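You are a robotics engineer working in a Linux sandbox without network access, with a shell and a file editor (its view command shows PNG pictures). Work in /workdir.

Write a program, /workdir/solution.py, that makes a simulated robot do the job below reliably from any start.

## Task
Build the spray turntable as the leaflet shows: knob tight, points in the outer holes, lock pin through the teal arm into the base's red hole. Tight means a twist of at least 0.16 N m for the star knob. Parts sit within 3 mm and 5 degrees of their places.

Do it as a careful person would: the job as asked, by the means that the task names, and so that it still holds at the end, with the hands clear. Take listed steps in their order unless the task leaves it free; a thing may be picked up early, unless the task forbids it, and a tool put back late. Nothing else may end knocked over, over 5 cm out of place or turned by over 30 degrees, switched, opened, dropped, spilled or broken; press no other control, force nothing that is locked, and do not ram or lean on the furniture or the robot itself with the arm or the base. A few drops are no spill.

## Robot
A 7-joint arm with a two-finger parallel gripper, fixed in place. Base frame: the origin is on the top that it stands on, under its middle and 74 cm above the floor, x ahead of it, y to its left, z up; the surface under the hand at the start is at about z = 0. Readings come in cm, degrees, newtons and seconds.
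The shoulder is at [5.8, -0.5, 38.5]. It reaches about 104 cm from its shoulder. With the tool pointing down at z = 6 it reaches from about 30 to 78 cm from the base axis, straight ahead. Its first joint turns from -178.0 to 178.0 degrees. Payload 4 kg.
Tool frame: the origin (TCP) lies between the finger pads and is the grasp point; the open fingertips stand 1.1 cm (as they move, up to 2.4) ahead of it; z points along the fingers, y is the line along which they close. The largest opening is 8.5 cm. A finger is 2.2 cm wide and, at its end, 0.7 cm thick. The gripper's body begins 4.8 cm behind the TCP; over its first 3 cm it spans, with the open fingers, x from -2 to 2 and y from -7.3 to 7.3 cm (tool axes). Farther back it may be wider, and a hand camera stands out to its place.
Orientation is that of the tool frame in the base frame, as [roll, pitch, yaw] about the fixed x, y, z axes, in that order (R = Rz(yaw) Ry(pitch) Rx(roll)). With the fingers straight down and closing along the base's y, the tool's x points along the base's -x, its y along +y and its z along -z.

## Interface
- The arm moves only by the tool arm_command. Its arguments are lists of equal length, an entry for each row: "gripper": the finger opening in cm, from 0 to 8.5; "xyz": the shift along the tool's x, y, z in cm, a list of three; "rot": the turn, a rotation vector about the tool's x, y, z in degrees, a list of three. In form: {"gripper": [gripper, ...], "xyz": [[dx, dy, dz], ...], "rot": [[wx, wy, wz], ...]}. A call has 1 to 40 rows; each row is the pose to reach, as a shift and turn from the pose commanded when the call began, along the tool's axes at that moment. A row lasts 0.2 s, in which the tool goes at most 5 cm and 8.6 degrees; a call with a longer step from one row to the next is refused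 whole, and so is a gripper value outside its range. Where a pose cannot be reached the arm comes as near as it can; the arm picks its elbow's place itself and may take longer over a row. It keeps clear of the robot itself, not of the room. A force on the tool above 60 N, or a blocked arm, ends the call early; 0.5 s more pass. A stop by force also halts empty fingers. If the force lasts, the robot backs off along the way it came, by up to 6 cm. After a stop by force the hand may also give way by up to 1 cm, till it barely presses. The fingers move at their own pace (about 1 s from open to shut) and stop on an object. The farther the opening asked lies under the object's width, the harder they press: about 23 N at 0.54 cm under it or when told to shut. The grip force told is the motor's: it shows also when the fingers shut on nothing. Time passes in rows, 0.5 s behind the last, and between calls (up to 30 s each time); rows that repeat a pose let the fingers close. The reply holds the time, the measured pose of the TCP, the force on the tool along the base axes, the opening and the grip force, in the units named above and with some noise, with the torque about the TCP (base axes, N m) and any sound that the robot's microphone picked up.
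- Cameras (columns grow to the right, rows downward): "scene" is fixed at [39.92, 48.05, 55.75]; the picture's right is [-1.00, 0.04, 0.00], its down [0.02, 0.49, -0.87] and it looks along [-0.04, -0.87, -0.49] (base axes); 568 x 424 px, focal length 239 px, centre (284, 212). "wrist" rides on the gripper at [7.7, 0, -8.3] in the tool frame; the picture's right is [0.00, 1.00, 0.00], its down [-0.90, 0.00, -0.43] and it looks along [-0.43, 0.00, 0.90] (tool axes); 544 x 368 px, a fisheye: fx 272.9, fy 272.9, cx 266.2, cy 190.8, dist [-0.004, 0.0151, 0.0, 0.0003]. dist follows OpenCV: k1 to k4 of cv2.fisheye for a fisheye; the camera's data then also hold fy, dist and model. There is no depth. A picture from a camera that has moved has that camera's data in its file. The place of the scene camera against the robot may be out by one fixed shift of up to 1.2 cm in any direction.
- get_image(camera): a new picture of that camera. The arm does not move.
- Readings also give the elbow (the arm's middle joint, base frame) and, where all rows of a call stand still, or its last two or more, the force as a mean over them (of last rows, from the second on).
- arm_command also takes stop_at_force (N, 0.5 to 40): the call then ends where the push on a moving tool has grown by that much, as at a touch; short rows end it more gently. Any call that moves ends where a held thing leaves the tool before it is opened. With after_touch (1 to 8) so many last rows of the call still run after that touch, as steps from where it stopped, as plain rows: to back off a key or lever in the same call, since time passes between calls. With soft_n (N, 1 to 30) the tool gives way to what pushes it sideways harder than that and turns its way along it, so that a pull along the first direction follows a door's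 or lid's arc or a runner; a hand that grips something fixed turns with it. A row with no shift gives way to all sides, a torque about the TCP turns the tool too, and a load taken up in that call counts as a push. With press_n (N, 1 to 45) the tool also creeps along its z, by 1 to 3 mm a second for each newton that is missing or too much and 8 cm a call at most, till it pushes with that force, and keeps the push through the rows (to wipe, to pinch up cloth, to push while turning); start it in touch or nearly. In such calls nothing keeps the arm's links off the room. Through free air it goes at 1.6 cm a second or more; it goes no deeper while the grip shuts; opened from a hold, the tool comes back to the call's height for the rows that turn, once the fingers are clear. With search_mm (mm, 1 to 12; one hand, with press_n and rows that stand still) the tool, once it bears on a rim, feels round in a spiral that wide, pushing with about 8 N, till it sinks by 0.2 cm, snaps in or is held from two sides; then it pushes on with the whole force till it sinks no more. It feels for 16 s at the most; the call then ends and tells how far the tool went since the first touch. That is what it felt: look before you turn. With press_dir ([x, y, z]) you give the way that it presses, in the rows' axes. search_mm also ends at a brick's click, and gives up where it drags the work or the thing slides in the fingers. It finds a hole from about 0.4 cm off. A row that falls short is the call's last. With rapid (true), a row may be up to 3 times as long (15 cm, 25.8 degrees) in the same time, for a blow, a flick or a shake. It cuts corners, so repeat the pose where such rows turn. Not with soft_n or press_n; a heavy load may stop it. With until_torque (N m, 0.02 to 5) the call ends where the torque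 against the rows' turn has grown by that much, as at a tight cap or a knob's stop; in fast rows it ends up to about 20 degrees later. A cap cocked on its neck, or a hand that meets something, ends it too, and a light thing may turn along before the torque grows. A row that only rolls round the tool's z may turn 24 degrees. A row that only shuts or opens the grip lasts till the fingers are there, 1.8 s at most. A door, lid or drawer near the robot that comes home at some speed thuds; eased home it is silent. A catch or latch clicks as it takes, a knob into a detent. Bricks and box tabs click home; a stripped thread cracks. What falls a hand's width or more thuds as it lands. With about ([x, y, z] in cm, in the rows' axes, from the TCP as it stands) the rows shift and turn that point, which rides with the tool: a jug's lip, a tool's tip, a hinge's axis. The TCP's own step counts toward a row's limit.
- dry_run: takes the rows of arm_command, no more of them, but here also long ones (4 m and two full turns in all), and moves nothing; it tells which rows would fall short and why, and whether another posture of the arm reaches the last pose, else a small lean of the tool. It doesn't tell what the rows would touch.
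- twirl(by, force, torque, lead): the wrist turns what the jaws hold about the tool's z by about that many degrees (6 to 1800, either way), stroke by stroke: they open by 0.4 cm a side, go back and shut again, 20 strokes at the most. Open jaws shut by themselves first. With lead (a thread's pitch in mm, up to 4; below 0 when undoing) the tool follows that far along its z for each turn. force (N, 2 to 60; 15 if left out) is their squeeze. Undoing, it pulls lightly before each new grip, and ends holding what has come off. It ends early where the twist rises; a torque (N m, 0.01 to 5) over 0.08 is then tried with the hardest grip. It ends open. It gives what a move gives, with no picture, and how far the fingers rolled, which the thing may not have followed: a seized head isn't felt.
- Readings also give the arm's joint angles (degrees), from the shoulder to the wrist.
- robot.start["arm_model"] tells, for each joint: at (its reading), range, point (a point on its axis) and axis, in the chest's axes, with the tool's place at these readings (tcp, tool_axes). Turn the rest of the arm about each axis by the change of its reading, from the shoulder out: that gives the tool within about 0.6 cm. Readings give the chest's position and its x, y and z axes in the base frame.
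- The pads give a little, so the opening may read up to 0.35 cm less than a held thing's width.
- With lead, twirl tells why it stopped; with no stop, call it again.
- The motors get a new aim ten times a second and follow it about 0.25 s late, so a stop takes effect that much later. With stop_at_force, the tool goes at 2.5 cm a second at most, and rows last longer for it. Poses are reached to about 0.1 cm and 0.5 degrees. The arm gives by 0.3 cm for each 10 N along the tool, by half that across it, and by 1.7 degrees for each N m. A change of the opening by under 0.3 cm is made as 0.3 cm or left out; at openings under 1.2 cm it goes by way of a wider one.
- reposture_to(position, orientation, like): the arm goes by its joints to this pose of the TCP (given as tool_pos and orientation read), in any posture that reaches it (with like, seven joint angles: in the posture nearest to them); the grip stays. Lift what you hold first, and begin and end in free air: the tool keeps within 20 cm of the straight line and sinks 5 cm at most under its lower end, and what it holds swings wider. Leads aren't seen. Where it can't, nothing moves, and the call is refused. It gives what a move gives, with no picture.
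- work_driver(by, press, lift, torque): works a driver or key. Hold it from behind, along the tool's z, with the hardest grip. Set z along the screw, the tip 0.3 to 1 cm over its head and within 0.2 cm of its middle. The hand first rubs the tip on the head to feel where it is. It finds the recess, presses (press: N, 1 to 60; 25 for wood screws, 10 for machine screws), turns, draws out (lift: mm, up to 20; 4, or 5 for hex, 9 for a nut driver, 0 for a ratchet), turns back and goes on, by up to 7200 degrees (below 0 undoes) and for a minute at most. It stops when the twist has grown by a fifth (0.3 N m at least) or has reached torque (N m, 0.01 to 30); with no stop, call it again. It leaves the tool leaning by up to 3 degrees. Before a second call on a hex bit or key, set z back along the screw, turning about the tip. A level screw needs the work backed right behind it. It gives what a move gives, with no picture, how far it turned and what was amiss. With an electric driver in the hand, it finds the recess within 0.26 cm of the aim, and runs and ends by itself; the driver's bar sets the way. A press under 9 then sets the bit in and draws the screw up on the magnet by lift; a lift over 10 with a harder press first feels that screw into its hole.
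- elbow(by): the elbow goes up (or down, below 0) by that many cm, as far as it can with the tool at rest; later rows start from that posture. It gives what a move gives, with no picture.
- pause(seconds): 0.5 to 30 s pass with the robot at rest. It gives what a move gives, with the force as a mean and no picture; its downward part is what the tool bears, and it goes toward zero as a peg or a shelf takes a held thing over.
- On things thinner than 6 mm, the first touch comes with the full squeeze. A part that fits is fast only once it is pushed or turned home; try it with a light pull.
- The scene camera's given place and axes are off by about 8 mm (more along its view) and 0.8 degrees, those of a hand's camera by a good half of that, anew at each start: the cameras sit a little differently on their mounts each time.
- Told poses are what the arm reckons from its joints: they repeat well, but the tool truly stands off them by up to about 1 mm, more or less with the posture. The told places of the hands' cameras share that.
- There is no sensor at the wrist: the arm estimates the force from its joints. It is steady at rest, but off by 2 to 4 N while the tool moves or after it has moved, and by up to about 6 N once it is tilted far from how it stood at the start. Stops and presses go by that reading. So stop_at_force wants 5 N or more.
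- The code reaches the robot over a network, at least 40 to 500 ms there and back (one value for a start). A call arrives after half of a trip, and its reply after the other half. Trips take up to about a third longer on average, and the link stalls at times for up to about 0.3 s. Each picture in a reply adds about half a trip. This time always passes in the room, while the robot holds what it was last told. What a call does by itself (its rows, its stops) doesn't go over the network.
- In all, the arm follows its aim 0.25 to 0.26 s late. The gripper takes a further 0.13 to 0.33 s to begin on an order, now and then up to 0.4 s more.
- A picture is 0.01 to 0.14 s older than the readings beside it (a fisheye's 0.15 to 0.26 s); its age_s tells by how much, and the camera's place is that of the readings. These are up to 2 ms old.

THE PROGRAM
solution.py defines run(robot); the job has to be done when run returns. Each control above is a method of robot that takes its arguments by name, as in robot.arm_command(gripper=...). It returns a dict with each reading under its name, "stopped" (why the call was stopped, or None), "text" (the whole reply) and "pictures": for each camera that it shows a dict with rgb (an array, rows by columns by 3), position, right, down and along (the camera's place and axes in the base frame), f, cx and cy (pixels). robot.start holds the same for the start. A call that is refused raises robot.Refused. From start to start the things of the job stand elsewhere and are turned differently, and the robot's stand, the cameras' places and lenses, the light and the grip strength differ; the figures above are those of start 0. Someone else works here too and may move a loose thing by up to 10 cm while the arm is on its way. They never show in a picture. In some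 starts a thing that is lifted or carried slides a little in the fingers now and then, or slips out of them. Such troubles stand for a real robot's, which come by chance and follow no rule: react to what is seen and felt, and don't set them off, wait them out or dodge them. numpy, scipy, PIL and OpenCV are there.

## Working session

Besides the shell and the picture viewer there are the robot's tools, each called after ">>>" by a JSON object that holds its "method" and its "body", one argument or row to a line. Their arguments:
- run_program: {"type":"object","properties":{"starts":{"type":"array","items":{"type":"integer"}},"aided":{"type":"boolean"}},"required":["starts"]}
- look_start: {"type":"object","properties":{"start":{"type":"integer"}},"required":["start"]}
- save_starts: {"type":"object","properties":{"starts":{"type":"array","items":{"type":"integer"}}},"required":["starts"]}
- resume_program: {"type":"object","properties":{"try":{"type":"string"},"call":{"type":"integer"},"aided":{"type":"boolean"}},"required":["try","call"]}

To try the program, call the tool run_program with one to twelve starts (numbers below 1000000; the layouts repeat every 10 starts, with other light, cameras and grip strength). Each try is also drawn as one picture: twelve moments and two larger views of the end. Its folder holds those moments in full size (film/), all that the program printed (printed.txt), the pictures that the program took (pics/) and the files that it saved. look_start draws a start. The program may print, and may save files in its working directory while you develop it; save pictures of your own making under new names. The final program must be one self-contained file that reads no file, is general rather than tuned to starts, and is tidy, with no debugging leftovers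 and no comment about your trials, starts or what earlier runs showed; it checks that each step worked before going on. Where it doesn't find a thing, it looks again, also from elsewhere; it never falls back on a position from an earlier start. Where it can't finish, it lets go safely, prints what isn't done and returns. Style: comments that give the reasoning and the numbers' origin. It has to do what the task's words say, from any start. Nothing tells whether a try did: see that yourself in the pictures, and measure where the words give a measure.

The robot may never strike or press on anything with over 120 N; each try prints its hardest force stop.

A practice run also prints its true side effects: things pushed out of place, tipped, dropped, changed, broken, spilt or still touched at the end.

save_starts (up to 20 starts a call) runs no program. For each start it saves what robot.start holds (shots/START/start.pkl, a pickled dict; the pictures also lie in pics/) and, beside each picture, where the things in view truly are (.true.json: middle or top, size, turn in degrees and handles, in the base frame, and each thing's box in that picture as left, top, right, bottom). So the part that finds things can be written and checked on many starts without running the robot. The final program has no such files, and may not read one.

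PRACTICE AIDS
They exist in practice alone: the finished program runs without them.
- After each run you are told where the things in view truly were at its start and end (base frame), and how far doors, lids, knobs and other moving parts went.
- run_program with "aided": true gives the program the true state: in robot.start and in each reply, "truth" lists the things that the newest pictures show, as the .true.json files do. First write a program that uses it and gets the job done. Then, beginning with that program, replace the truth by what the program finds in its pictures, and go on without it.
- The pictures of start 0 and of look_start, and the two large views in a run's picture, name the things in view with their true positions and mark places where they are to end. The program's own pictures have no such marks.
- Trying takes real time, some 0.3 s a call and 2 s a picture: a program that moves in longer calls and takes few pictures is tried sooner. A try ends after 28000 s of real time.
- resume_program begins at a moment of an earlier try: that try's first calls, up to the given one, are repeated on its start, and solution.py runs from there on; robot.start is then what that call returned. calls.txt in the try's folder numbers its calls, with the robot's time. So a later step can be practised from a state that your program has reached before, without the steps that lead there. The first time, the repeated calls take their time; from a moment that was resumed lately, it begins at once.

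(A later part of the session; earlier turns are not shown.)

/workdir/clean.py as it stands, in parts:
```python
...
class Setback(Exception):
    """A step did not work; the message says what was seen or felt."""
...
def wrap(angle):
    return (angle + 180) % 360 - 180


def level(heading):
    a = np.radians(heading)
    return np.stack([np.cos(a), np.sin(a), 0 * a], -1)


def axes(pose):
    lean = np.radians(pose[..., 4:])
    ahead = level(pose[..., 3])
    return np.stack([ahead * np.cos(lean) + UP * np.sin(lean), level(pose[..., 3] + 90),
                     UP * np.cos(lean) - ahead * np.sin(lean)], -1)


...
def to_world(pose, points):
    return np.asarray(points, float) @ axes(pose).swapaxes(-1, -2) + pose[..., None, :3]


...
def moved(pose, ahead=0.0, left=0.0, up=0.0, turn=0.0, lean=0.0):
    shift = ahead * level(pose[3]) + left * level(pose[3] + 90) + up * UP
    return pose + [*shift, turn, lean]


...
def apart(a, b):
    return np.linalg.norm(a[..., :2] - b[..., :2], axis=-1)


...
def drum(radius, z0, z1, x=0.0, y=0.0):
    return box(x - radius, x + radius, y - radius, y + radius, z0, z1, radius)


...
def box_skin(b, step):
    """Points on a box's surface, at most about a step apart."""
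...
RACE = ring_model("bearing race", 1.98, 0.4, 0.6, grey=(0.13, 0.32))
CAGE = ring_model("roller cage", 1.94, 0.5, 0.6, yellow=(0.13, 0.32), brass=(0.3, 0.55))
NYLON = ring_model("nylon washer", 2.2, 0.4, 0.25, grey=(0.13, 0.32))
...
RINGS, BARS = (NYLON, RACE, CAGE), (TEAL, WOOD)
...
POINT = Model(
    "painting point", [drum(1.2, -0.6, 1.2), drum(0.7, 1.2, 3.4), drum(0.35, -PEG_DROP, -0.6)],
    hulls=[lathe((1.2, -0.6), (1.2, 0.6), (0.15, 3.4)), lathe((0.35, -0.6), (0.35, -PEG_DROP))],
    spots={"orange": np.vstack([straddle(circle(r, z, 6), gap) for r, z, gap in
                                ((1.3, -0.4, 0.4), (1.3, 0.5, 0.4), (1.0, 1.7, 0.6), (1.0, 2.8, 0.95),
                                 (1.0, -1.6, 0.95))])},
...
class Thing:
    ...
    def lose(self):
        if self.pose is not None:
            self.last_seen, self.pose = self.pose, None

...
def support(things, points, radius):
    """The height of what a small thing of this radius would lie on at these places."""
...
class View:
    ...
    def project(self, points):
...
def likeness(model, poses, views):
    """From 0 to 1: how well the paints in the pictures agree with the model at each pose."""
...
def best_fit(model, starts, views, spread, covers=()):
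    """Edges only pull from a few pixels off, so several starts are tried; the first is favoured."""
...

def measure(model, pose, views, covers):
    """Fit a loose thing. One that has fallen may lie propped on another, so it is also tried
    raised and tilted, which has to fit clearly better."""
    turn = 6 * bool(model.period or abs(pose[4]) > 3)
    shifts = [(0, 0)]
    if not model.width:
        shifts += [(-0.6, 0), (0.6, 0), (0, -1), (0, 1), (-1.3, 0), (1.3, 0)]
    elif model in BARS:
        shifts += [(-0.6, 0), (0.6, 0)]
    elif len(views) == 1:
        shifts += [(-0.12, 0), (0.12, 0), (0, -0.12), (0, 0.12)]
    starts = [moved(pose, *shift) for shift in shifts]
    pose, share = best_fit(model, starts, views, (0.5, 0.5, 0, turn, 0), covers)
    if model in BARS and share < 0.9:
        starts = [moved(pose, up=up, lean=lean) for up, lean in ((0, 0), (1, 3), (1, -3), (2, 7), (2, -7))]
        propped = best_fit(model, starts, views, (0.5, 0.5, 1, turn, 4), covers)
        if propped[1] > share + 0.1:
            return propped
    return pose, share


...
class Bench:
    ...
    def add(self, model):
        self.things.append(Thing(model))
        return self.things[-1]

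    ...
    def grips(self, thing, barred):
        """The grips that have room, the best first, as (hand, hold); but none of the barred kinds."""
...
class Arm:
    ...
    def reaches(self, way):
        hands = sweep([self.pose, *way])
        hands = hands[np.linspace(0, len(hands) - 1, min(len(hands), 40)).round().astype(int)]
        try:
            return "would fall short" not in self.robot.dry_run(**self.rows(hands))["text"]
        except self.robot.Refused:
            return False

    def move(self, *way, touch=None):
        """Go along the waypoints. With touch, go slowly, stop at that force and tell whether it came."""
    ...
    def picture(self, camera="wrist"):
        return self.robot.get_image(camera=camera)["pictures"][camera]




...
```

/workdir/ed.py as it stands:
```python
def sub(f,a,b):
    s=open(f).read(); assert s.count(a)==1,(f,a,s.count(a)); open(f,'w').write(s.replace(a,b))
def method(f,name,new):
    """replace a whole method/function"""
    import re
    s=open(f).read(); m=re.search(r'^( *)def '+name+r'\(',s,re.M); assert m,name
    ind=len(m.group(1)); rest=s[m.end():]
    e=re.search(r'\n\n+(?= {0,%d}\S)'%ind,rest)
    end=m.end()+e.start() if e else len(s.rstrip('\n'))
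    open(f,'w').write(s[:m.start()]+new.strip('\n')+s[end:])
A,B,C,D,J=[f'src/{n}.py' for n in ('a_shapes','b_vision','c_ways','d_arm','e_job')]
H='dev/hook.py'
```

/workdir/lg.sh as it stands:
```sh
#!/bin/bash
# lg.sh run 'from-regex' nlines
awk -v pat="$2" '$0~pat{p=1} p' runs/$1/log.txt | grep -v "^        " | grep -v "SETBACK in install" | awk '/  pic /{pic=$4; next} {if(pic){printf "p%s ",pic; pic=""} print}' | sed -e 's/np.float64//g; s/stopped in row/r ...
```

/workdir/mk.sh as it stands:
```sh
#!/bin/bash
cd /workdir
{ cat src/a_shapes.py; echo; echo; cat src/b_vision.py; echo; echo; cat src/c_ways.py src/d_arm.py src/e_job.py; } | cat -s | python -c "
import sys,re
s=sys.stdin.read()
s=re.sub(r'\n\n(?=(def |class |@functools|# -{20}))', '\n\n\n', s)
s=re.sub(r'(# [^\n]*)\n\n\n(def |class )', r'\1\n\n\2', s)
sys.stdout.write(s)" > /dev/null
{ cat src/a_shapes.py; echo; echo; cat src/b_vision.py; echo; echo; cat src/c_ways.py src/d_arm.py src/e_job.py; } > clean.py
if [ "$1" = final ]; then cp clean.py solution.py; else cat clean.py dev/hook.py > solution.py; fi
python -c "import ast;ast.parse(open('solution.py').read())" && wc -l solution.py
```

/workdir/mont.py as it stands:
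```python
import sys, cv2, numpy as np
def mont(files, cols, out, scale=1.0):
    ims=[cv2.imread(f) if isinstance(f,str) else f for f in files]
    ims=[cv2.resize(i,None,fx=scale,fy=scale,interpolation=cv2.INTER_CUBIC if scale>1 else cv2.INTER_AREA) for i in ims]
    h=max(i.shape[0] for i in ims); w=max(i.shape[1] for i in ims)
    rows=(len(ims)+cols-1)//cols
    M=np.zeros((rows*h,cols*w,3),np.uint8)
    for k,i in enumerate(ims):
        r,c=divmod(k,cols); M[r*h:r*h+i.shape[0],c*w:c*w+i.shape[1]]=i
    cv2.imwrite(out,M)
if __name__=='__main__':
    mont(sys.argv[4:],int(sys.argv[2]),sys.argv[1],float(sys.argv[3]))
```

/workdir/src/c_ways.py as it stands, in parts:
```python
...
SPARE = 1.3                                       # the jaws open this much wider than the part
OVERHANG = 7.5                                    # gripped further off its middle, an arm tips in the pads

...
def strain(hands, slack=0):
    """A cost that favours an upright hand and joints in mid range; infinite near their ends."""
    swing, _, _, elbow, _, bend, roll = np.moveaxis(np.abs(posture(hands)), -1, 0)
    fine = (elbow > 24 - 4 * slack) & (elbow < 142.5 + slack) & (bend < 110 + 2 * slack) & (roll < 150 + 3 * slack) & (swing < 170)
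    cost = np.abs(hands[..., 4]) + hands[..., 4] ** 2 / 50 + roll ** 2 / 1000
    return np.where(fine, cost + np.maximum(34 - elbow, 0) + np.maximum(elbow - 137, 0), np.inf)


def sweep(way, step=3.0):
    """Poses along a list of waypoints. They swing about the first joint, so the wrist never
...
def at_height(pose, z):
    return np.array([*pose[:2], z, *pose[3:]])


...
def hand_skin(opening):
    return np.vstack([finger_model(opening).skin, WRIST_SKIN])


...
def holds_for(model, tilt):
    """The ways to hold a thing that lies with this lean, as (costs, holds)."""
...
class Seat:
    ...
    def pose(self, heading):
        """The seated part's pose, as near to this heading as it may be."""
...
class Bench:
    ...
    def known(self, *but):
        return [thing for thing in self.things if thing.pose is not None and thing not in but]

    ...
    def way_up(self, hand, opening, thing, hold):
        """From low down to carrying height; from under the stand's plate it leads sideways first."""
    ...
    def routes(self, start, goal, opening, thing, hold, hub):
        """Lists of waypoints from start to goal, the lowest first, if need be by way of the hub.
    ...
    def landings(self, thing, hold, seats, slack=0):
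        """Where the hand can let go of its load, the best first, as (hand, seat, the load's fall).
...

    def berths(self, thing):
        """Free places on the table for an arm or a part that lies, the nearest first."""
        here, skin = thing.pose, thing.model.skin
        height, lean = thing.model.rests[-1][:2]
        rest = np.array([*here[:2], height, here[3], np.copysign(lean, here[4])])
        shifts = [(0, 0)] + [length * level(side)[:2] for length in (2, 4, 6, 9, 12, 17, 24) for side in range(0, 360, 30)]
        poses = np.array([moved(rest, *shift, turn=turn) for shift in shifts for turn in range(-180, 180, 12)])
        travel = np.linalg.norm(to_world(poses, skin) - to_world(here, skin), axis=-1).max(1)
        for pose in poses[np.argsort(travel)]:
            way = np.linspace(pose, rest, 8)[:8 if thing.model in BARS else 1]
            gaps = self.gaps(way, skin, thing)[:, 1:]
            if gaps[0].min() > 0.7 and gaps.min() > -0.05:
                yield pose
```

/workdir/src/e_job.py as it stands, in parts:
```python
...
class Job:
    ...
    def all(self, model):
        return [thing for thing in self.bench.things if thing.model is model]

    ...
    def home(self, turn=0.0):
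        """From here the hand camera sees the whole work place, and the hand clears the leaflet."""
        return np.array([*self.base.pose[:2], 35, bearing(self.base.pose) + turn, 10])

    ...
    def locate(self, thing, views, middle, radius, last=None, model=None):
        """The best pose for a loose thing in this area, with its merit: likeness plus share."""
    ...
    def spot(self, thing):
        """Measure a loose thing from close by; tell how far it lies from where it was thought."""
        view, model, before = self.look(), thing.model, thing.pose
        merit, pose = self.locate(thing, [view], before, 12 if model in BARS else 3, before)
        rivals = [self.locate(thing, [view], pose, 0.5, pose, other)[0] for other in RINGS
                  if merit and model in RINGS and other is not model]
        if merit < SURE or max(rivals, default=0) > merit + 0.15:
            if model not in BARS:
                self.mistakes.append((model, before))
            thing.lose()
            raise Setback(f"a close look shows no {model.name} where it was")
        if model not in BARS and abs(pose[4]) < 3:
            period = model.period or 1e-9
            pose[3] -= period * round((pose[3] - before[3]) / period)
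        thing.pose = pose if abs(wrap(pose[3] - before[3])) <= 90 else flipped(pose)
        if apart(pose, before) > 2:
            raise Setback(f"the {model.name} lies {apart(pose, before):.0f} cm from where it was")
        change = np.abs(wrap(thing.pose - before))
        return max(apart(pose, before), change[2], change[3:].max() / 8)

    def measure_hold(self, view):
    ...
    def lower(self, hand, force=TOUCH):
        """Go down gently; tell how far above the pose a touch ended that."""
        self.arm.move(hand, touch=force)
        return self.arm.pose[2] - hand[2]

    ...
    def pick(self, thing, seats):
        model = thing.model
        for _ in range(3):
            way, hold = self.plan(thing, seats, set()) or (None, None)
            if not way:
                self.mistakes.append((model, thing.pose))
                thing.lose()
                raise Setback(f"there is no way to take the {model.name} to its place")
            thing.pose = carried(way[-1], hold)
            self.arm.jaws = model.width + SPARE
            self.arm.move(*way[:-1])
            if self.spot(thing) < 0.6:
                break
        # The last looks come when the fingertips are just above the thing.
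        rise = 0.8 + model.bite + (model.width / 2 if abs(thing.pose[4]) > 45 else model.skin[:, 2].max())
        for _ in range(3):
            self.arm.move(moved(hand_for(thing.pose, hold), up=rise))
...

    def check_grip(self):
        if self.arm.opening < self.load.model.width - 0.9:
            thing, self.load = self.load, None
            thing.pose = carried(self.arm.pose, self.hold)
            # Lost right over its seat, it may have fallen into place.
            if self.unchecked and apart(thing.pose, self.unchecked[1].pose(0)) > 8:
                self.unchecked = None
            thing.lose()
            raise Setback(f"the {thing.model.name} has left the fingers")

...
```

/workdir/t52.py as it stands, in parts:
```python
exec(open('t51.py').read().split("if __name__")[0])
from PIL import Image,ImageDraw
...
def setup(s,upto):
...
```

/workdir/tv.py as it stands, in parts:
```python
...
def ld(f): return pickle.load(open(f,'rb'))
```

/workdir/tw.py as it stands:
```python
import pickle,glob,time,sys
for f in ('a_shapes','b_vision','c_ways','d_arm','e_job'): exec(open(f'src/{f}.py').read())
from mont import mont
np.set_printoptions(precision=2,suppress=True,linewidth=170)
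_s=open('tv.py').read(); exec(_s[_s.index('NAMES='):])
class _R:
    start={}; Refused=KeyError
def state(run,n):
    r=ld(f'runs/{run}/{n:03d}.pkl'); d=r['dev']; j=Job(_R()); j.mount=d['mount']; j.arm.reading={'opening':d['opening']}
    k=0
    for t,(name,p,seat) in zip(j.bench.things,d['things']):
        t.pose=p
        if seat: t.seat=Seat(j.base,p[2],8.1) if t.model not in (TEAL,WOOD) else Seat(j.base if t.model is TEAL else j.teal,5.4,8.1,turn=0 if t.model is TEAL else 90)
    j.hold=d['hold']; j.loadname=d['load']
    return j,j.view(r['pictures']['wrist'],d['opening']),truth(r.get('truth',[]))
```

```bash
cd /workdir && cat > crop.py <<'E'
# crop.py run:n:x,y,z ... -> v/crop.png
exec(open('tw.py').read())
ims=[]
for a in sys.argv[1:]:
    run,n,p=a.split(':'); j,v,tr=state(run,int(n)); p=np.array(list(map(float,p.split(','))))
    u,w=v.project(p).astype(int); im=np.pad(v.picture['rgb'][...,::-1],((200,200),(200,200),(0,0)))
    ims.append(im[w+200-70:w+270,u+200-90:u+290].copy())
mont(ims,3,'v/crop.png',2.5)
E
python crop.py 019_start110:34:66,-17.6,.7 019_start110:38:66,-17.6,.7 019_start110:39:66,-17.6,.7 019_start115:34:69.7,-16.3,1.1 019_start115:35:69.7,-16.3,1.1 019_start115:39:69.7,-16.3,1.1; ./lg.sh 019_start110 'DROPPED nylon' 300 180 | grep -v -e " elbow {" -e " dry " -e "take_stock" | sed -n '13,40p' | cut -c1-140
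```

```text
p48 397 c230 seek [ 65.94 -17.62 0.9 -0. 0. ] err[ 0.04 -0.02 0.2 ] tilt167 
 397 c232 plan nylon washer hand [ 65.88 -17.64 2.9 15. 5. ] hold [-0.11 0. -1.99 0. -5. ] n6 
p49 401 c234 SETBACK in spot a close look shows no nylon washer where it was
 401 c234 SETBACK in pick a close look shows no nylon washer where it was
p53 443 c254 seek [ 65.94 -17.62 0.9 0. 0. ] err[ 0.04 -0.02 0.2 ] tilt167 
 443 c256 plan nylon washer hand [ 65.88 -17.63 2.9 15. 5. ] hold [-0.11 0. -1.99 0. -5. ] n6 
p54 448 c258 spot nylon washer 0.04 [ 65.91 -17.63 0.9 15. 0. ] err[ 0.01 -0.03 0.2 ] tilt167 
p55 450 c260 SETBACK in spot a close look shows no nylon washer where it was
 450 c260 SETBACK in pick a close look shows no nylon washer where it was
p69 552 c319 SETBACK in seek no loose nylon washer is to be seen
 552 c319 SETBACK in persist nylon washer failed 7 times
```

View /workdir/v/crop.png

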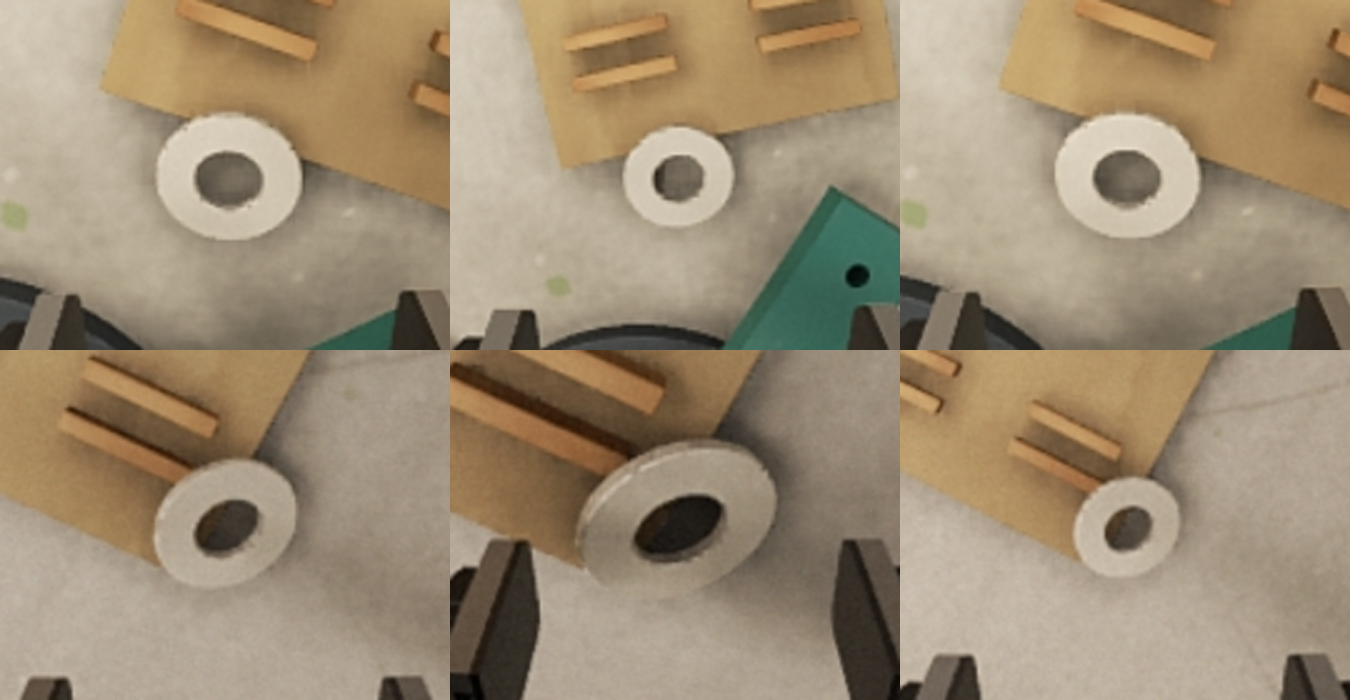

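```bash
cd /workdir && ./lg.sh 019_start113 'DROPPED lock' 2000 190 | grep -v -e " elbow {" -e " dry " -e "take_stock" -e " track " | sed 's/array//g' | awk '/ plan /{p=$0; next} {if(p)print p; p=""; print}' | cut -c1-185 | head -105
```

```text
 641 c285 DROPPED lock pin [42.7 10.85 20.68 26.9 -0.2 ]
 664 c304 plan lock pin hand [ 45.72 2.65 3.29 287.82 -10. ] hold [ 0.23 0. -2.3 0. -75. ] n6 
p54 677 c307 spot lock pin 0.28 [ 45.63 2.7 0.98 290.07 -85. ] err[ 0. -0.07 0.04] tilt85 
p55 679 c309 spot lock pin 0.06 [ 45.57 2.7 0.98 290.14 -85. ] err[-0.05 -0.08 0.04] tilt85 
 683 c311 arm_c {'stop_at_force': 10} [45.68, 2.54, 3.33] F [-1.6, 0.9, -0.8] o 3.08 [ -5 53 -2 112 -22 21 -46] 
 685 c312 pick [ 0.24 -0. -2.36 0. -74.7 ] o1.8 
p56 699 c318 measure_hold s0.76 [ 0.22 0.03 -2.36 0. -74.82] [ 40.78 -14.9 16.13 -59.79 0.05] err[-0.12 0. -0.07] tilt1 
p57 703 c321 measure_hold s0.69 [ 0.22 0.02 -2.37 0. -74.81] [ 40.66 -14.88 15.18 -59.95 -0.08] err[-0.04 0.02 -0.02] tilt1 
 708 c323 arm_c {'stop_at_force': 7} [39.6, -12.91, 9.08] F [-0.4, -0.4, -1.2] o 1.8 [ 42 85 7 133 -84 -66 -40] 
 708 c323 insert True [ 0.01 -0.05 -0.03 -359.99 -0.01] hand [ 39.59 -12.86 9.11 300. 74.81] 
 710 c324 arm_c {'stop_at_force': 12} [39.66, -12.93, 9.08] F [-0.8, -0.5, -1.2] o 1.8 [ 42 85 7 133 -84 -66 -40] 
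 712 c325 arm_c {'stop_at_force': 7} [39.68, -13.02, 8.18] F [-0.1, -2.8, -0.1] o 1.8 [ 42 86 7 131 -85 -65 -40] 
 715 c328 sits lock pin True share 0.88 [-0.1 -0.01 0.08 -0. 0. ] 
 715 c328 confirm lock pin True [ 40.81 -14.92 7.3 -60.43 0. ] err[0.01 0.08 0.1 ] tilt1 
 715 c328 persist =================== lock pin elbow 31 (9s)
 715 c330 plan point hand [ 38.27 15.85 4.95 345. -0. ] hold [ 0. 0. -1.95 0. -0. ] n7 
p59 729 c335 spot point 0.12 [ 38.23 15.96 3. 345. -0. ] err[ 0.03 0.06 -0. ] tilt0 
p60 731 c337 spot point 0.03 [ 38.22 15.93 3. 345. -0. ] err[ 0.02 0.03 -0. ] tilt0 
 736 c339 arm_c {'stop_at_force': 10} [38.27, 15.96, 5.04] F [-0.7, 0.0, -0.1] o 3.76 [ 21 48 -7 123 -150 -10 110] 
 738 c340 pick [-0.06 -0. -2.05 -0. -0.1 ] o2.36 
 743 c343 arm_c {} [38.76, 7.97, 13.68] F [-0.2, -0.6, -0.4] o 3.44 [ -2 35 -21 126 -150 -24 129] ['heard: thud']
 745 c344 DROPPED point [38.77 7.98 13.68 -7.1 0.1 ]
 755 c351 REFUSED reposture_to it found no way there; nothing moved
 771 c356 repos {} [45.49, -12.07, 35.03] F [-0.7, 0.1, -0.3] o 0.0 [-18 11 -1 106 0 53 0] 
 787 c368 sits point False share 0.00 [-0.09 0.31 1.04 -0. 0. ] 
 802 c373 sits point False share 0.00 [0. 0. 0. 0. 0.] 
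 812 c378 sits point False share 0.00 [0. 0. 0. 0. 0.] 
 818 c382 sits point False share 0.00 [0. 0. 0. 0. 0.] 
 818 c382 confirm point False [37.53 0.63 6.9 0. 0. ] err[ 2.43 -0.97 6.5 ] tilt111 
 841 c399 plan point hand [43.78 18.02 4.95 60. -0. ] hold [ 0. 0. -1.95 0. -0. ] n6 
p71 859 c405 spot point 0.11 [43.7 18.1 3. 60. -0. ] err[ 0. -0. -0.] tilt0 
p72 861 c407 spot point 0.03 [43.72 18.12 3. 60. -0. ] err[ 0.02 0.02 -0. ] tilt0 
 866 c409 arm_c {'stop_at_force': 10} [43.65, 18.11, 4.91] F [-1.6, 0.0, -0.2] o 3.68 [ 21 50 -7 112 16 19 19] 
 868 c410 pick [ 0.06 -0. -1.91 0. 0.2 ] o2.36 
 875 c414 DROPPED point [41.32 7.54 13.44 26.7 -0.2 ]
 912 c433 sits point False share 0.00 [0. 0. 0. 0. 0.] 
 921 c438 sits point False share 0.00 [0. 0. 0. 0. 0.] 
 927 c442 sits point False share 0.00 [0. 0. 0. 0. 0.] 
 927 c442 confirm point False [37.64 0.69 6.9 26.7 0. ] err[ 2.54 -0.91 6.5 ] tilt111 
 951 c459 plan point hand [ 43.73 12.11 4.05 300. -0. ] hold [ 0. 0. -1.95 0. -0. ] n6 
p82 962 c462 spot point 0.12 [ 43.85 12.09 2.1 300. -0. ] err[-0.05 -0.71 1.7 ] tilt111 
p83 965 c464 SETBACK in spot a close look shows no point where it was
 965 c464 SETBACK in pick a close look shows no point where it was
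 989 c481 plan point hand [36.17 20.92 4.95 30. 0. ] hold [ 0. 0. -1.95 0. -0. ] n6 
p87 1005 c485 spot point 0.12 [36.1 21.01 3. 30. -0. ] err[-0. 0.01 -0. ] tilt0 
p88 1007 c487 spot point 0.02 [36.08 21.02 3. 30. -0. ] err[-0.02 0.02 -0. ] tilt0 
1012 c489 arm_c {'stop_at_force': 10} [36.09, 21.06, 4.94] F [-1.8, -0.7, -0.6] o 3.68 [ 30 48 -7 122 28 11 -32] 
1014 c490 pick [-0.05 -0. -1.96 0. -0.2 ] o2.36 
p89 1019 c494 measure_hold s1.00 [-0.04 -0.02 -1.97 -0. -1.1 ] [37.43 0.72 11.62 0.07 -0.9 ] err[-0.06 -0.08 0.12] tilt0 
p90 1021 c496 measure_hold s1.00 [-0.02 -0.02 -1.97 -0. -0.86] [37.64 0.57 10.65 0.04 0.46] err[-0.06 -0.03 0.05] tilt1 
1025 c498 arm_c {'stop_at_force': 7} [37.66, 0.62, 8.85] F [-2.0, 0.5, -0.4] o 2.36 [ -2 40 -4 132 21 8 -21] 
1025 c498 insert True [ 0.02 0. -0.02 0.2 -0.16] hand [37.64 0.62 8.87 0. 0.86] 
1028 c501 sits point True share 0.97 [-0.04 -0.03 -0.03 -0. -0. ] 
1028 c501 confirm point True [37.64 0.59 6.9 0.2 0. ] err[-0.06 -0.01 0.1 ] tilt0 
1028 c501 persist =================== point 1 elbow 18 (34s)
1028 c503 plan point hand [41.72 23.03 4.95 30. -0. ] hold [ 0. 0. -1.95 0. -0. ] n6 
p92 1035 c506 spot point 0.18 [41.63 23.18 3. 30. -0. ] err[ 0.03 -0.02 -0. ] tilt0 
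p93 1037 c508 spot point 0.03 [41.66 23.19 3. 30. -0. ] err[ 0.06 -0.01 -0. ] tilt0 
1042 c510 arm_c {'stop_at_force': 10} [41.68, 23.19, 5.01] F [-1.5, 1.5, -0.9] o 3.72 [ 25 51 -12 110 26 22 -27] 
1043 c511 pick [-0.02 0. -2.02 0. 0.1 ] o2.36 
1049 c515 DROPPED point [43.34 21.51 13.6 26.9 -0.1 ]
1073 c530 SETBACK in pick there is no way to take the point to its place
1124 c547 plan point hand [41.75 22.96 4.95 30. -0. ] hold [ 0. 0. -1.95 0. -0. ] n6 
p100 1138 c551 spot point 0.19 [41.66 23.13 3. 30. -0. ] err[-0.04 -0.07 -0. ] tilt0 
p101 1140 c553 spot point 0.04 [41.67 23.16 3. 30. -0. ] err[-0.03 -0.04 -0. ] tilt0 
1145 c555 arm_c {'stop_at_force': 10} [41.68, 23.21, 5.01] F [-1.3, 1.3, -0.1] o 3.68 [ 29 50 -5 111 13 19 -15] 
1146 c556 pick [-0.06 -0. -2.03 0. -0.3 ] o2.4 
p102 1155 c561 measure_hold s0.97 [-0.08 -0.01 -1.99 -0. -0.55] [ 53.2 -25.01 11.73 -30.21 -0.41] err[-0.1 -0.01 0.13] tilt0 
p103 1157 c563 measure_hold s0.98 [-0.08 -0.01 -2. 0. -0.52] [ 53.4 -24.88 10.59 -30.2 0.11] err[-0.1 -0.08 0.09] tilt0 
1161 c565 arm_c {'stop_at_force': 7} [53.37, -24.91, 8.94] F [-1.9, -0.1, -0.7] o 2.4 [-27 52 2 88 -2 39 0] 
1161 c565 insert True [ -0.07 0.01 0.04 -360.1 -0.22] hand [ 53.44 -24.92 8.9 330. 0.52] 
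1164 c568 sits point True share 0.96 [-0.08 -0.01 -0.08 0. -0. ] 
1164 c568 confirm point True [ 53.38 -24.9 6.9 -30.1 0. ] err[0.08 0. 0.1 ] tilt0 
1164 c568 persist =================== point 2 elbow 10 (36s)
p105 1171 c572 seek [ 43.36 12.47 1.33 207.64 111. ] err[ 0.04 -0.03 -0.02] tilt111 
1171 c584 plan point hand [ 45.15 11.41 2.93 399.64 -35. ] hold [ 0. 0. -1.95 0. -76. ] n6 
1171 c584 berths [([ 44.29, 10.7 , 1.33, 207.64, 111. ]), ([ 43.28, 10.47, 1.33, 207.64, 111. ]), ([ 45.05, 11.4 , 1.33, 207.64, 111. ]), ([ 43.28, 10.47, 1.33, 219.64, 1
1171 c584 SETBACK in pick there is no way to take the point to its place
1201 c599 SETBACK in pick there is no way to take the point to its place
p112 1254 c618 seek [ 43.38 12.47 1.33 207.66 111. ] err[ 0.06 -0.03 -0.02] tilt111 
1254 c630 plan point hand [ 45.17 11.41 2.93 399.66 -35. ] hold [ 0. 0. -1.95 0. -76. ] n6 
1254 c630 berths [([ 44.31, 10.7 , 1.33, 207.66, 111. ]), ([ 43.3 , 10.47, 1.33, 207.66, 111. ]), ([ 45.07, 11.4 , 1.33, 207.66, 111. ]), ([ 43.3 , 10.47, 1.33, 219.66, 1
1254 c630 SETBACK in pick there is no way to take the point to its place
p123 1340 c678 seek [ 43.38 12.46 1.33 207.53 111. ] err[ 0.06 -0.04 -0.02] tilt111 
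1340 c690 plan point hand [ 45.16 11.4 2.93 399.53 -35. ] hold [ 0. 0. -1.95 0. -76. ] n6 
1340 c690 berths [([ 44.3 , 10.69, 1.33, 207.53, 111. ]), ([ 43.29, 10.46, 1.33, 207.53, 111. ]), ([ 45.06, 11.39, 1.33, 207.53, 111. ]), ([ 43.29, 10.46, 1.33, 219.53, 1
1340 c690 SETBACK in pick there is no way to take the point to its place
p127 1384 c709 seek [43.93 12.77 2.1 0. -0. ] err[ 0.03 -0.03 1.7 ] tilt111 
1384 c711 plan point hand [ 43.93 12.77 4.05 105. -0. ] hold [ 0. 0. -1.95 0. -0. ] n6 
p128 1393 c715 SETBACK in spot a close look shows no point where it was
1393 c715 SETBACK in pick a close look shows no point where it was
p132 1428 c734 seek [44.17 12.98 2.1 -0. -0. ] err[0.27 0.18 1.7 ] tilt111 
1428 c736 plan point hand [ 44.17 12.98 4.05 105. -0. ] hold [ 0. 0. -1.95 0. -0. ] n6 
p133 1438 c741 spot point 13.87 [ 43.36 12.48 1.33 387.22 -111. ] err[ 0.04 -0.02 -0.02] tilt111 
1438 c741 SETBACK in pick there is no way to take the point to its place
p138 1479 c763 seek [43.81 13.56 2.1 -0. 0. ] err[-0.09 0.76 1.7 ] tilt111 
1479 c765 plan point hand [ 43.78 13.68 4.06 105. -10. ] hold [ 0.23 0. -1.95 0. 10. ] n6 
p139 1487 c769 SETBACK in spot a close look shows no point where it was
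1487 c769 SETBACK in pick a close look shows no point where it was
1487 c769 SETBACK in persist point 3 failed 7 times
```

```bash
cd /workdir && cat > t56.py <<'E'
exec(open('t52.py').read().split("\nif __name__")[0])
for s in range(int(sys.argv[1]),int(sys.argv[2])):
    j,f=setup(s,'painting point 1'); model,seats=f.args; P=j.all(POINT); out=[]
    for k in range(4):
        for t,x in zip(P[1:],[x for x in seats if x is not seats[k]]): t.seat=x; t.pose=x.pose(0)
        t=P[0]; t.pose=None
        H=[h for tilt in (111,-111) for c,h in zip(*holds_for(POINT,tilt)) if abs(tilt-h[4])<=35 and h[2]<-1.9 and h[0]==0]
        ok=[]
        for h in H:
            for hand,seat,fall in j.bench.landings(t,h,[seats[k]])[:5]:
                if j.bench.way_up(hand,2.4,t,h): ok.append(int(h[4])); break
        out.append(ok)
    print(s,out,flush=True)
E
(timeout 500 python t56.py 0 5 > o1.txt &); timeout 500 python t56.py 5 10 > o2.txt; sleep 5; cat o1.txt o2.txt
```

```text
0 [[-76, -76, -76, -76, -81, -81, -81, -81], [-76, -76, -76, -76, -81, -81, -81, -81, -86, -86, -86, -86, -91, -91, -91, -91], [-76, -76, -76, -76, -81, -81, -81, -81, -86, -86, -86, -86, -91, -91, -91, -91], [-76, -76, -76, -76, -81, -81, -81, -81, -86, -86, -86, -86, -91, -91, -91]]
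1 [[-76, -76, -76, -76, -81, -81, -81, -81, -86, -86, -86, -86, -91, -91, -91, -91], [-76, -76], [-76, -76, -76, -76, -81, -81, -81, -81, -86, -86, -86, -86], [-76, -76, -76, -76, -81, -81, -81, -81, -86, -86, -86, -86, -91, -91, -91, -91]]
2 [[-76, -76, -76, -76, -81, -81, -81, -81, -86, -86, -86, -86, -91, -91, -91, -91], [-76, -76, -76, -76, -81, -81, -81, -81, -86, -86, -86, -86], [], [-76, -76, -76, -76, -81, -81, -81, -81, -86, -86, -86, -86, -91, -91, -91, -91]]
3 [[-76, -76, -76, -76, -81, -81, -81, -81, -86, -86, -86, -86], [-76, -76, -76, -76, -81, -81, -81, -81, -86, -86, -86, -86, -91, -91, -91, -91], [-76, -76, -76, -76, -81, -81, -81, -81, -86, -86, -86, -86], [-76, -76, -76, -76, -81, -81, -81, -81, -86, -86, -86, -86, -91, -91, -91, -91]]
4 [[-76, -76, -76, -76, -81, -81, -81, -81, -86, -86, -86, -86, -91, -91, -91, -91], [-76, -76, -76, -76, -81, -81, -81, -81, -86, -86, -86, -86], [-76, -76, -76, -76, -81, -81, -81, -81, -86, -86, -86, -86, -91, -91, -91, -91], [-76, -76, -76, -76, -81, -81, -81, -81, -86, -86, -86, -86]]
5 [[-76, -76, -76, -76], [-76, -76, -76, -76, -81, -81, -81, -81, -86, -86, -86, -86, -91, -91, -91, -91], [-76, -76, -76, -76, -81, -81, -81, -81, -86, -86, -86, -86, -91, -91, -91, -91], [-76, -76, -76, -76, -81, -81, -81, -81, -86, -86, -86, -86, -91, -91, -91, -91]]
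6 [[-76, -76, -76, -76, -81, -81, -81, -81, -86, -86, -86, -86, -91, -91, -91, -91], [-76, -76, -76, -76, -81, -81, -81, -81, -86, -86, -86, -86, -91, -91, -91, -91], [-76, -76, -76, -76, -81, -81, -81, -81, -86, -86, -86, -86, -91, -91, -91, -91], []]
7 [[-76, -76, -76, -76, -81, -81, -81, -81, -86, -86, -86, -86, -91, -91, -91, -91], [], [-76, -76, -76, -76, -81, -81, -81, -81, -86, -86, -86, -86, -91, -91, -91, -91], [-76, -76, -76, -76, -81, -81, -81, -81, -86, -86, -86, -86, -91, -91, -91, -91]]
8 [[-76, -76, -76, -76, -81, -81, -81, -81, -86, -86, -86, -86], [-76, -76, -76, -76, -81, -81, -81, -81, -86, -86, -86, -86, -91, -91, -91, -91], [-76, -76, -76, -76, -81, -81, -81, -81, -86, -86, -86, -86, -91, -91, -91, -91], [-76, -76, -76, -76, -81, -81, -81, -81]]
9 [[-76, -76, -76, -76, -81, -81, -81, -81, -86, -86, -86, -86, -91, -91, -91, -91], [], [-76, -76, -76, -76, -81, -81, -81, -81, -86, -86, -86, -86, -91, -91, -91, -91], [-76, -76, -76, -76, -81, -81, -81, -81, -86, -86, -86, -86]]
```

```bash
cd /workdir && cat > e5.py <<'E'
from ed import *
sub(B,'''    if model in BARS and share < 0.9:
        starts = [moved(pose, up=up, lean=lean) for up, lean in ((0, 0), (1, 3), (1, -3), (2, 7), (2, -7))]
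        propped = best_fit(model, starts, views, (0.5, 0.5, 1, turn, 4), covers)
        if propped[1] > share + 0.1:
            return propped
    return pose, share
''','''    propped = pose, 0
    if model in BARS and share < 0.9:
        starts = [moved(pose, up=up, lean=lean) for up, lean in ((0, 0), (1, 3), (1, -3), (2, 7), (2, -7))]
        propped = best_fit(model, starts, views, (0.5, 0.5, 1, turn, 4), covers)
    elif model in RINGS and share < 0.8 and len(views) == 1:
        starts = [np.array([*seed[:3], heading, 15]) for heading in range(0, 360, 45)]
        propped = best_fit(model, [seed] * bool(seed[4]) + starts, views, (0.5, 0.5, 0.7, 40, 12), covers)
    if propped[1] > share + 0.15 and propped[0][2] > 0.1:
        return propped
    return pose, share
''')
sub(B,'''def measure(model, pose, views, covers):''','''def measure(model, seed, views, covers):''')
sub(B,'''bool(model.period or abs(pose[4]) > 3)
    shifts''','''bool(model.period or abs(seed[4]) > 3)
    shifts''')
sub(B,'''    starts = [moved(pose, *shift) for shift in shifts]
''','''    starts = [moved(seed, *shift) for shift in shifts]
''')
E
python e5.py && cat > t57.py <<'E'
exec(open('tw.py').read())
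for run,n,p in (('019_start110',34,[66,-17.6,.9]),('019_start110',38,[66,-17.6,.9]),('019_start110',39,[66,-17.6,.9]),('019_start110',54,[66,-17.6,.9]),('019_start110',55,[65.9,-17.6,.9]),('019_start115',34,[69.3,-16.1,1.8]),('019_start115',35,[69.7,-16.4,1.8]),('019_start115',39,[69.7,-16.4,1.8]),('019_start115',40,[69.7,-16.4,1.8])):
    j,v,tr=state(run,n); t=j.all(NYLON)[0]; p=np.array([*p,0,0]); t0=time.time()
    m,pose=j.locate(t,[v],p,3,p); T=[x for x in ld(f'runs/{run}/{n:03d}.pkl')['truth'] if x['name']=='nylon washer'][0]
    print(run,n,'%.2f'%m,pose,'like %.2f'%likeness(NYLON,pose[None],[v])[0],T['centre'],T['tilt'],'%.1fs'%(time.time()-t0),[round(j.locate(t,[v],pose,.5,pose,o)[0],2) for o in (RACE,CAGE)])
E
timeout 300 python t57.py
```

```text
019_start110 34 1.91 [ 65.93 -17.64   0.57  -6.54  14.13] like 1.00 [65.9, -17.6, 0.7] 167 0.4s [np.float64(1.88), np.float64(0.8)]
019_start110 38 1.93 [ 65.98 -17.62   0.6   -3.81  15.74] like 1.00 [65.9, -17.6, 0.7] 167 0.4s [np.float64(1.92), np.float64(0.75)]
019_start110 39 1.93 [ 65.9  -17.64   0.58  -5.27  15.45] like 1.00 [65.9, -17.6, 0.7] 167 0.4s [np.float64(1.86), np.float64(0.78)]
019_start110 54 1.91 [ 65.91 -17.66   0.57  -7.38  14.29] like 1.00 [65.9, -17.6, 0.7] 167 0.4s [np.float64(1.87), np.float64(0.8)]
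019_start110 55 0.54 [ 64.23 -19.51   6.5   -0.    -0.  ] like 0.38 [60.4, -20.5, 0.2] 180 0.2s [np.float64(0.61), np.float64(0.14)]
019_start115 34 1.90 [ 69.66 -16.27   0.95  37.03  23.89] like 0.98 [69.7, -16.3, 1.1] 24 0.4s [np.float64(1.66), np.float64(0.54)]
019_start115 35 1.44 [ 69.53 -16.36   1.02  52.79  16.64] like 0.79 [69.7, -16.3, 1.1] 24 0.4s [np.float64(1.36), np.float64(0.56)]
019_start115 39 1.96 [ 69.65 -16.27   0.97  35.56  24.04] like 0.99 [69.7, -16.3, 1.1] 24 0.3s [np.float64(1.79), np.float64(0.72)]
019_start115 40 1.86 [ 69.64 -16.29   0.93  36.64  23.86] like 0.97 [69.7, -16.3, 1.1] 24 0.4s [np.float64(1.72), np.float64(0.74)]
```

```bash
cd /workdir && cat > e6.py <<'E'
from ed import *
sub(B,'''    if propped[1] > share + 0.15 and propped[0][2] > 0.1:
        return propped
    return pose, share
''','''    # A level ring at another height would only be a ring of another size.
    if propped[1] > share + 0.12 and (model in BARS or abs(propped[0][4]) > 6):
        return propped
    return pose, share
''')
sub(J,'''        change = np.abs(wrap(thing.pose - before))
        return max(apart(pose, before), change[2], change[3:].max() / 8)
''','''        turn = np.linalg.norm(axes(thing.pose) - axes(before), axis=0)[0 if model.period else 2]
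        return max(np.linalg.norm(pose[:3] - before[:3]), np.degrees(turn) / 8)
''')
sub(C,'''    def berths(self, thing):''','''    def pushes(self, thing):
        """Strokes of the fingertips that bring a loose part into the open, the best first, as (start, end)."""
        body = to_world(thing.pose, thing.model.skin) - thing.pose[:3]
        floor = max(thing.pose[2] + body[:, 2].min(), support(self.known(thing), thing.pose[None, :3], 0.4)[0])
        room = box_skin(drum(thing.model.width / 2 + 2, 2.2, 14), 1.5)
        options = []
        for side, length in itertools.product(range(0, 360, 15), (4, 6, 8, 11, 14)):
            path = np.linspace(thing.pose, thing.pose + [*length * level(side), 0, 0], 9)
            gaps = self.gaps(path, thing.model.skin, thing)
            clear = self.gaps(np.array([[*path[-1, :2], 0, 0, 0]]), room, thing).min()
            if clear < 0 or (gaps < np.minimum(gaps[0] - 0.2, 0)).any() or gaps[0].min() < -0.9:
                continue
            for turn, lean in itertools.product((0, 180), (0, 20, 40, 55, 70, -20, -40)):
                # The hand starts with its lowest corner just over the floor, its tips 0.7 cm behind the part.
                start = np.array([*thing.pose[:2], 0, side + turn, lean])
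                skin = to_world(start, hand_skin(FORK)) - start[:3]
                start[2] = floor + 0.15 - skin[:, 2].min()
                tips = skin[skin[:, 2] + start[2] < thing.pose[2] + body[:, 2].max()]
                start[:3] -= level(side) * ((tips @ level(side)).max() - (body @ level(side)).min() + 0.7)
                end = start + [*(length + 0.7) * level(side), 0, 0]
                options.append((6 * length - 15 * clear + strain(start) + strain(end), start, end))
        for cost, start, end in sorted(options, key=lambda option: option[0]):
            if np.isfinite(cost) and self.gaps(sweep([start, end], 1), hand_skin(FORK), thing).min() > 0.1:
                yield start, end

    def berths(self, thing):''')
sub(C,'''OVERHANG =''','''FORK = 1.3                                        # so far apart, the fingertips cup a round part that they push
OVERHANG =''')
sub(J,'''                self.mistakes.append((model, thing.pose))
                thing.lose()
                raise Setback(f"there is no way to take the {model.name} to its place")
''','''                if not self.nudge(thing):
                    self.mistakes.append((model, thing.pose))
                thing.lose()
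                raise Setback(f"there is no way to take the {model.name} to its place from where it lay")
''')
sub(J,'''    def check_grip(self):''','''    def nudge(self, thing):
        """Push a part that the fingers can't get round into the open; tell whether there was a way."""
        self.arm.jaws = FORK
        for start, end in itertools.islice(self.bench.pushes(thing), 40):
            for way in itertools.islice(self.routes(self.arm.pose, start), 3):
                back = end + (start - end) / np.linalg.norm(start - end)
                out = self.bench.way_up(back, FORK, thing, None) or [back, start, way[-2]]
                if self.arm.reaches(way + [end] + out):
                    self.arm.move(*way[:-1])
                    if self.spot(thing) > 1:
                        return self.nudge(thing)
                    self.arm.move(moved(start, up=3))
                    if self.lower(start, 10) < 0.25:
                        self.arm.move(end, touch=10)
                        self.arm.move(*out)
                    return True
        return False

    def check_grip(self):''')
E
python e6.py && ./mk.sh && cat > t58.py <<'E'
exec(open('t52.py').read().split("\nif __name__")[0])
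for s,pose in ((3,[43.36,12.47,1.33,207.6,111]),(3,[35.9,1.6,1.33,3,-111]),(3,[39,-2,1.33,120,111]),(3,[39,-2,1.33,30,111]),(13,None),(18,None),(19,None),(30,None)):
    j,f=setup(s,'painting point 1'); model,seats=f.args
    t=min([t for t in j.all(model) if not t.seat],key=lambda t:apart(t.pose,j.base.pose)-abs(t.pose[4]))
    if pose: t.pose=np.array(pose,float)
    t0=time.time(); j.arm.jaws=FORK
    for k,(a,b) in enumerate(itertools.islice(j.bench.pushes(t),40)):
        if any(j.routes(j.home(),a)): print(s,t.pose,k,a,b,bool(j.bench.way_up(b,FORK,t,None)),'%.1fs'%(time.time()-t0)); break
    else: print(s,t.pose,'none','%.1fs'%(time.time()-t0))
E
timeout 500 python t58.py
```

```text
1780 solution.py
3 [ 43.4  12.5   1.3 207.6 111. ] none 1.8sTraceback (most recent call last):
  File "/workdir/t58.py", line 7, in <module>
    for k,(a,b) in enumerate(itertools.islice(j.bench.pushes(t),40)):
                   ~~~~~~~~~^^^^^^^^^^^^^^^^^^^^^^^^^^^^^^^^^^^^^^^^
  File "<string>", line 937, in pushes
    return umr_maximum(a, axis, None, out, keepdims, initial, where)
ValueError: zero-size array to reduction operation maximum which has no identity
```

```bash
cd /workdir && cat > e7.py <<'E'
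from ed import *
method(C,'pushes','''
    def pushes(self, thing):
        """Strokes of the shut fingers that bring a loose part into the open, the best first, as (start, end)."""
        pose, fingers = thing.pose, hand_skin(0)
        body = to_world(pose, thing.model.skin)
        room = box_skin(drum(thing.model.width / 2 + 2, 2.2, 14), 1.5)
        options = []
        for side, length in itertools.product(range(0, 360, 15), (4, 6, 8, 11, 14)):
            ahead = level(side)
            gaps = self.gaps(np.linspace(pose, pose + [*length * ahead, 0, 0], 9), thing.model.skin, thing)
            clear = self.gaps(at_height(pose * [1, 1, 0, 0, 0] + [*length * ahead, 0, 0], 0)[None], room, thing).min()
            # A part whose peg is in a hole lies deep in another's box, and can't be pushed.
            if clear < 0 or (gaps < np.minimum(gaps[0] - 0.2, 0)).any() or gaps[0].min() < -0.9:
                continue
            for turn, lean, left in itertools.product((0, 90, 180, 270), (0, 20, 40, 55, 70, -20, -40), (0, 0.6, -0.6)):
                start = np.array([*pose[:3] + left * level(side + 90), side + turn, lean])
                # The hand starts with its lowest corner just over the floor, and 0.7 cm behind the part.
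                start[2] += max(body[:, 2].min(), 0) + 0.15 + 0.15 * (abs(pose[4]) > 45) - to_world(start, fingers)[:, 2].min()
                tips = to_world(start, fingers)
                start[:3] -= ahead * ((tips[tips[:, 2] < body[:, 2].max()] @ ahead).max() - (body @ ahead).min() + 0.7)
                end = start + [*(length + 0.7) * ahead, 0, 0]
                options.append((6 * length - 15 * clear + 30 * abs(left) + strain(start) + strain(end), start, end))
        for cost, start, end in sorted(options, key=lambda option: option[0]):
            if np.isfinite(cost) and self.gaps(sweep([start, end], 1), fingers, thing).min() > 0.05:
                yield start, end
''')
sub(C,'''FORK = 1.3                                        # so far apart, the fingertips cup a round part that they push
''','')
sub(J,"self.arm.jaws = FORK","self.arm.jaws = 0")
sub(J,"way_up(back, FORK,","way_up(back, 0,")
E
python e7.py && ./mk.sh && sed -i 's/FORK/0/g' t58.py && timeout 500 python t58.py
```

```text
1779 solution.py
3 [ 43.4  12.5   1.3 207.6 111. ] 0 [39.6 11.5  2.7 15.   0. ] [48.  13.7  2.7 15.   0. ] True 1.3s
3 [  35.9    1.6    1.3    3.  -111. ] 0 [ 40.2   6.8   2.6 315.   55. ] [ 35.5   2.    2.6 315.   55. ] False 7.5s
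3 [ 39.   -2.    1.3 120.  111. ] none 7.6s
3 [ 39.   -2.    1.3  30.  111. ] none 10.2s
13 [ 28.   26.2   1.3 401.2 111. ] 0 [ 29.1  30.1   3.  345.   20. ] [ 27.8  25.6   3.  345.   20. ] False 1.7s
18 [ 19.8  50.8   1.3 220.7 111. ] none 11.0s
19 [ 43.   37.3   1.3 291.  111. ] none 7.4s
30 [ 55.4 -11.3   1.3 232.  111. ] 0 [ 56.8  -6.    2.7 345.    0. ] [ 55.6 -10.6   2.7 345.    0. ] True 1.4s
```

```bash
cd /workdir && cat > e7.py <<'E'
from ed import *
method(C,'pushes','''
    def pushes(self, thing):
        """Strokes of the shut fingers that bring a loose part into the open, the best first, as (start, end)."""
        pose, fingers = thing.pose, hand_skin(0)
        body = to_world(pose, thing.model.skin)
        floor = max(body[:, 2].min(), 0) + (0.3 if abs(pose[4]) > 45 else 0.15)
        # The open jaws need about this much room round a part, from just over the table upward.
        room = box_skin(drum(thing.model.width / 2 + 2, 2.2, 14), 1.5)
        options = []
        for side, length in itertools.product(range(0, 360, 15), (3, 4.5, 6, 8, 11, 14)):
            ahead = level(side)
            path = np.linspace(pose, pose + [*length * ahead, 0, 0], 9)
            gaps = self.gaps(path, thing.model.skin, thing)
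            before, after = self.gaps(path[[0, -1]] * [1, 1, 0, 0, 0], room, thing).min(1)
            # A part whose peg is in a hole lies deep in another's box, and can't be pushed.
            if after < min(before + 0.3, 0) or (gaps < np.minimum(gaps[0] - 0.2, 0)).any() or gaps[0].min() < -0.9:
                continue
            for turn, lean, left in itertools.product((0, 90, 180, 270), (0, 20, 40, 55, 70, -20, -40), (0, 0.6, -0.6)):
                # The hand starts with its lowest corner just over the floor, and 0.7 cm behind the part.
                start = np.array([*pose[:3] + left * level(side + 90), side + turn, lean])
                start[2] += floor - to_world(start, fingers)[:, 2].min()
                tips = to_world(start, fingers)
                tips = tips[tips[:, 2] < max(body[:, 2].max(), floor + 0.1)]
                start[:3] -= ahead * ((tips @ ahead).max() - (body @ ahead).min() + 0.7)
                end = start + [*(length + 0.7) * ahead, 0, 0]
                cost = 6 * length - 15 * after + 150 * (after < 0) + 30 * abs(left) + strain(start) + strain(end)
                options.append((cost, start, end))
        for cost, start, end in sorted(options, key=lambda option: option[0]):
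            if np.isfinite(cost) and self.gaps(sweep([start, end], 1), fingers, thing).min() > 0.05:
                yield start, end
''')
E
python e7.py && ./mk.sh && timeout 500 python t58.py
```

```text
1784 solution.py
3 [ 43.4  12.5   1.3 207.6 111. ] 0 [39.6 11.5  2.7 15.   0. ] [48.  13.7  2.7 15.   0. ] True 1.8s
3 [  35.9    1.6    1.3    3.  -111. ] 0 [ 40.2   6.8   2.6 315.   55. ] [ 35.5   2.    2.6 315.   55. ] False 9.1s
3 [ 39.   -2.    1.3 120.  111. ] none 9.1s
3 [ 39.   -2.    1.3  30.  111. ] none 11.1s
13 [ 28.   26.2   1.3 401.2 111. ] 0 [ 29.1  30.1   3.  345.   20. ] [ 27.7  25.1   3.  345.   20. ] False 2.2s
18 [ 19.8  50.8   1.3 220.7 111. ] none 13.0s
19 [ 43.   37.3   1.3 291.  111. ] none 9.7s
30 [ 55.4 -11.3   1.3 232.  111. ] 0 [ 56.8  -6.    2.7 345.    0. ] [ 55.9  -9.6   2.7 345.    0. ] True 1.8s
```

```bash
cd /workdir && sed 's/after < min(before + 0.3, 0) or //' clean.py > /tmp/c2.py && cat > t59.py <<'E'
exec(open('t52.py').read().replace("open('t51.py').read()","open('t51.py').read().replace('clean.py','/tmp/c2.py')").split("\nif __name__")[0])
for s,pose in ((3,[39,-2,1.33,120,111]),(3,[39,-2,1.33,30,111]),(19,None)):
    j,f=setup(s,'painting point 1'); model,seats=f.args
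    t=min([t for t in j.all(model) if not t.seat],key=lambda t:apart(t.pose,j.base.pose)-abs(t.pose[4]))
    if pose: t.pose=np.array(pose,float)
    t0=time.time(); j.arm.jaws=0; here=t.pose; seen=set(); print(s,here)
    for k,(a,b) in enumerate(j.bench.pushes(t)):
        key=tuple((b-a).round(1))
        if key in seen: continue
        if any(j.routes(j.home(),a)):
            seen.add(key); d=(b-a); t.pose=here+d*(1-.7/np.linalg.norm(d)); g=next(j.bench.grips(t,set()),None); t.pose=here
            print('  ',k,a,d[:2],g and g[0])
            if len(seen)>7: break
E
timeout 550 python t59.py
```

```text
3 [ 39.   -2.    1.3 120.  111. ]
3 [ 39.   -2.    1.3  30.  111. ]
19 [ 43.   37.3   1.3 291.  111. ]
   0 [ 47.3  34.8   2.6 150.   55. ] [-3.2  1.9] None
   2 [ 46.7  42.6   2.6 510.   55. ] [-1.9 -3.2] None
```

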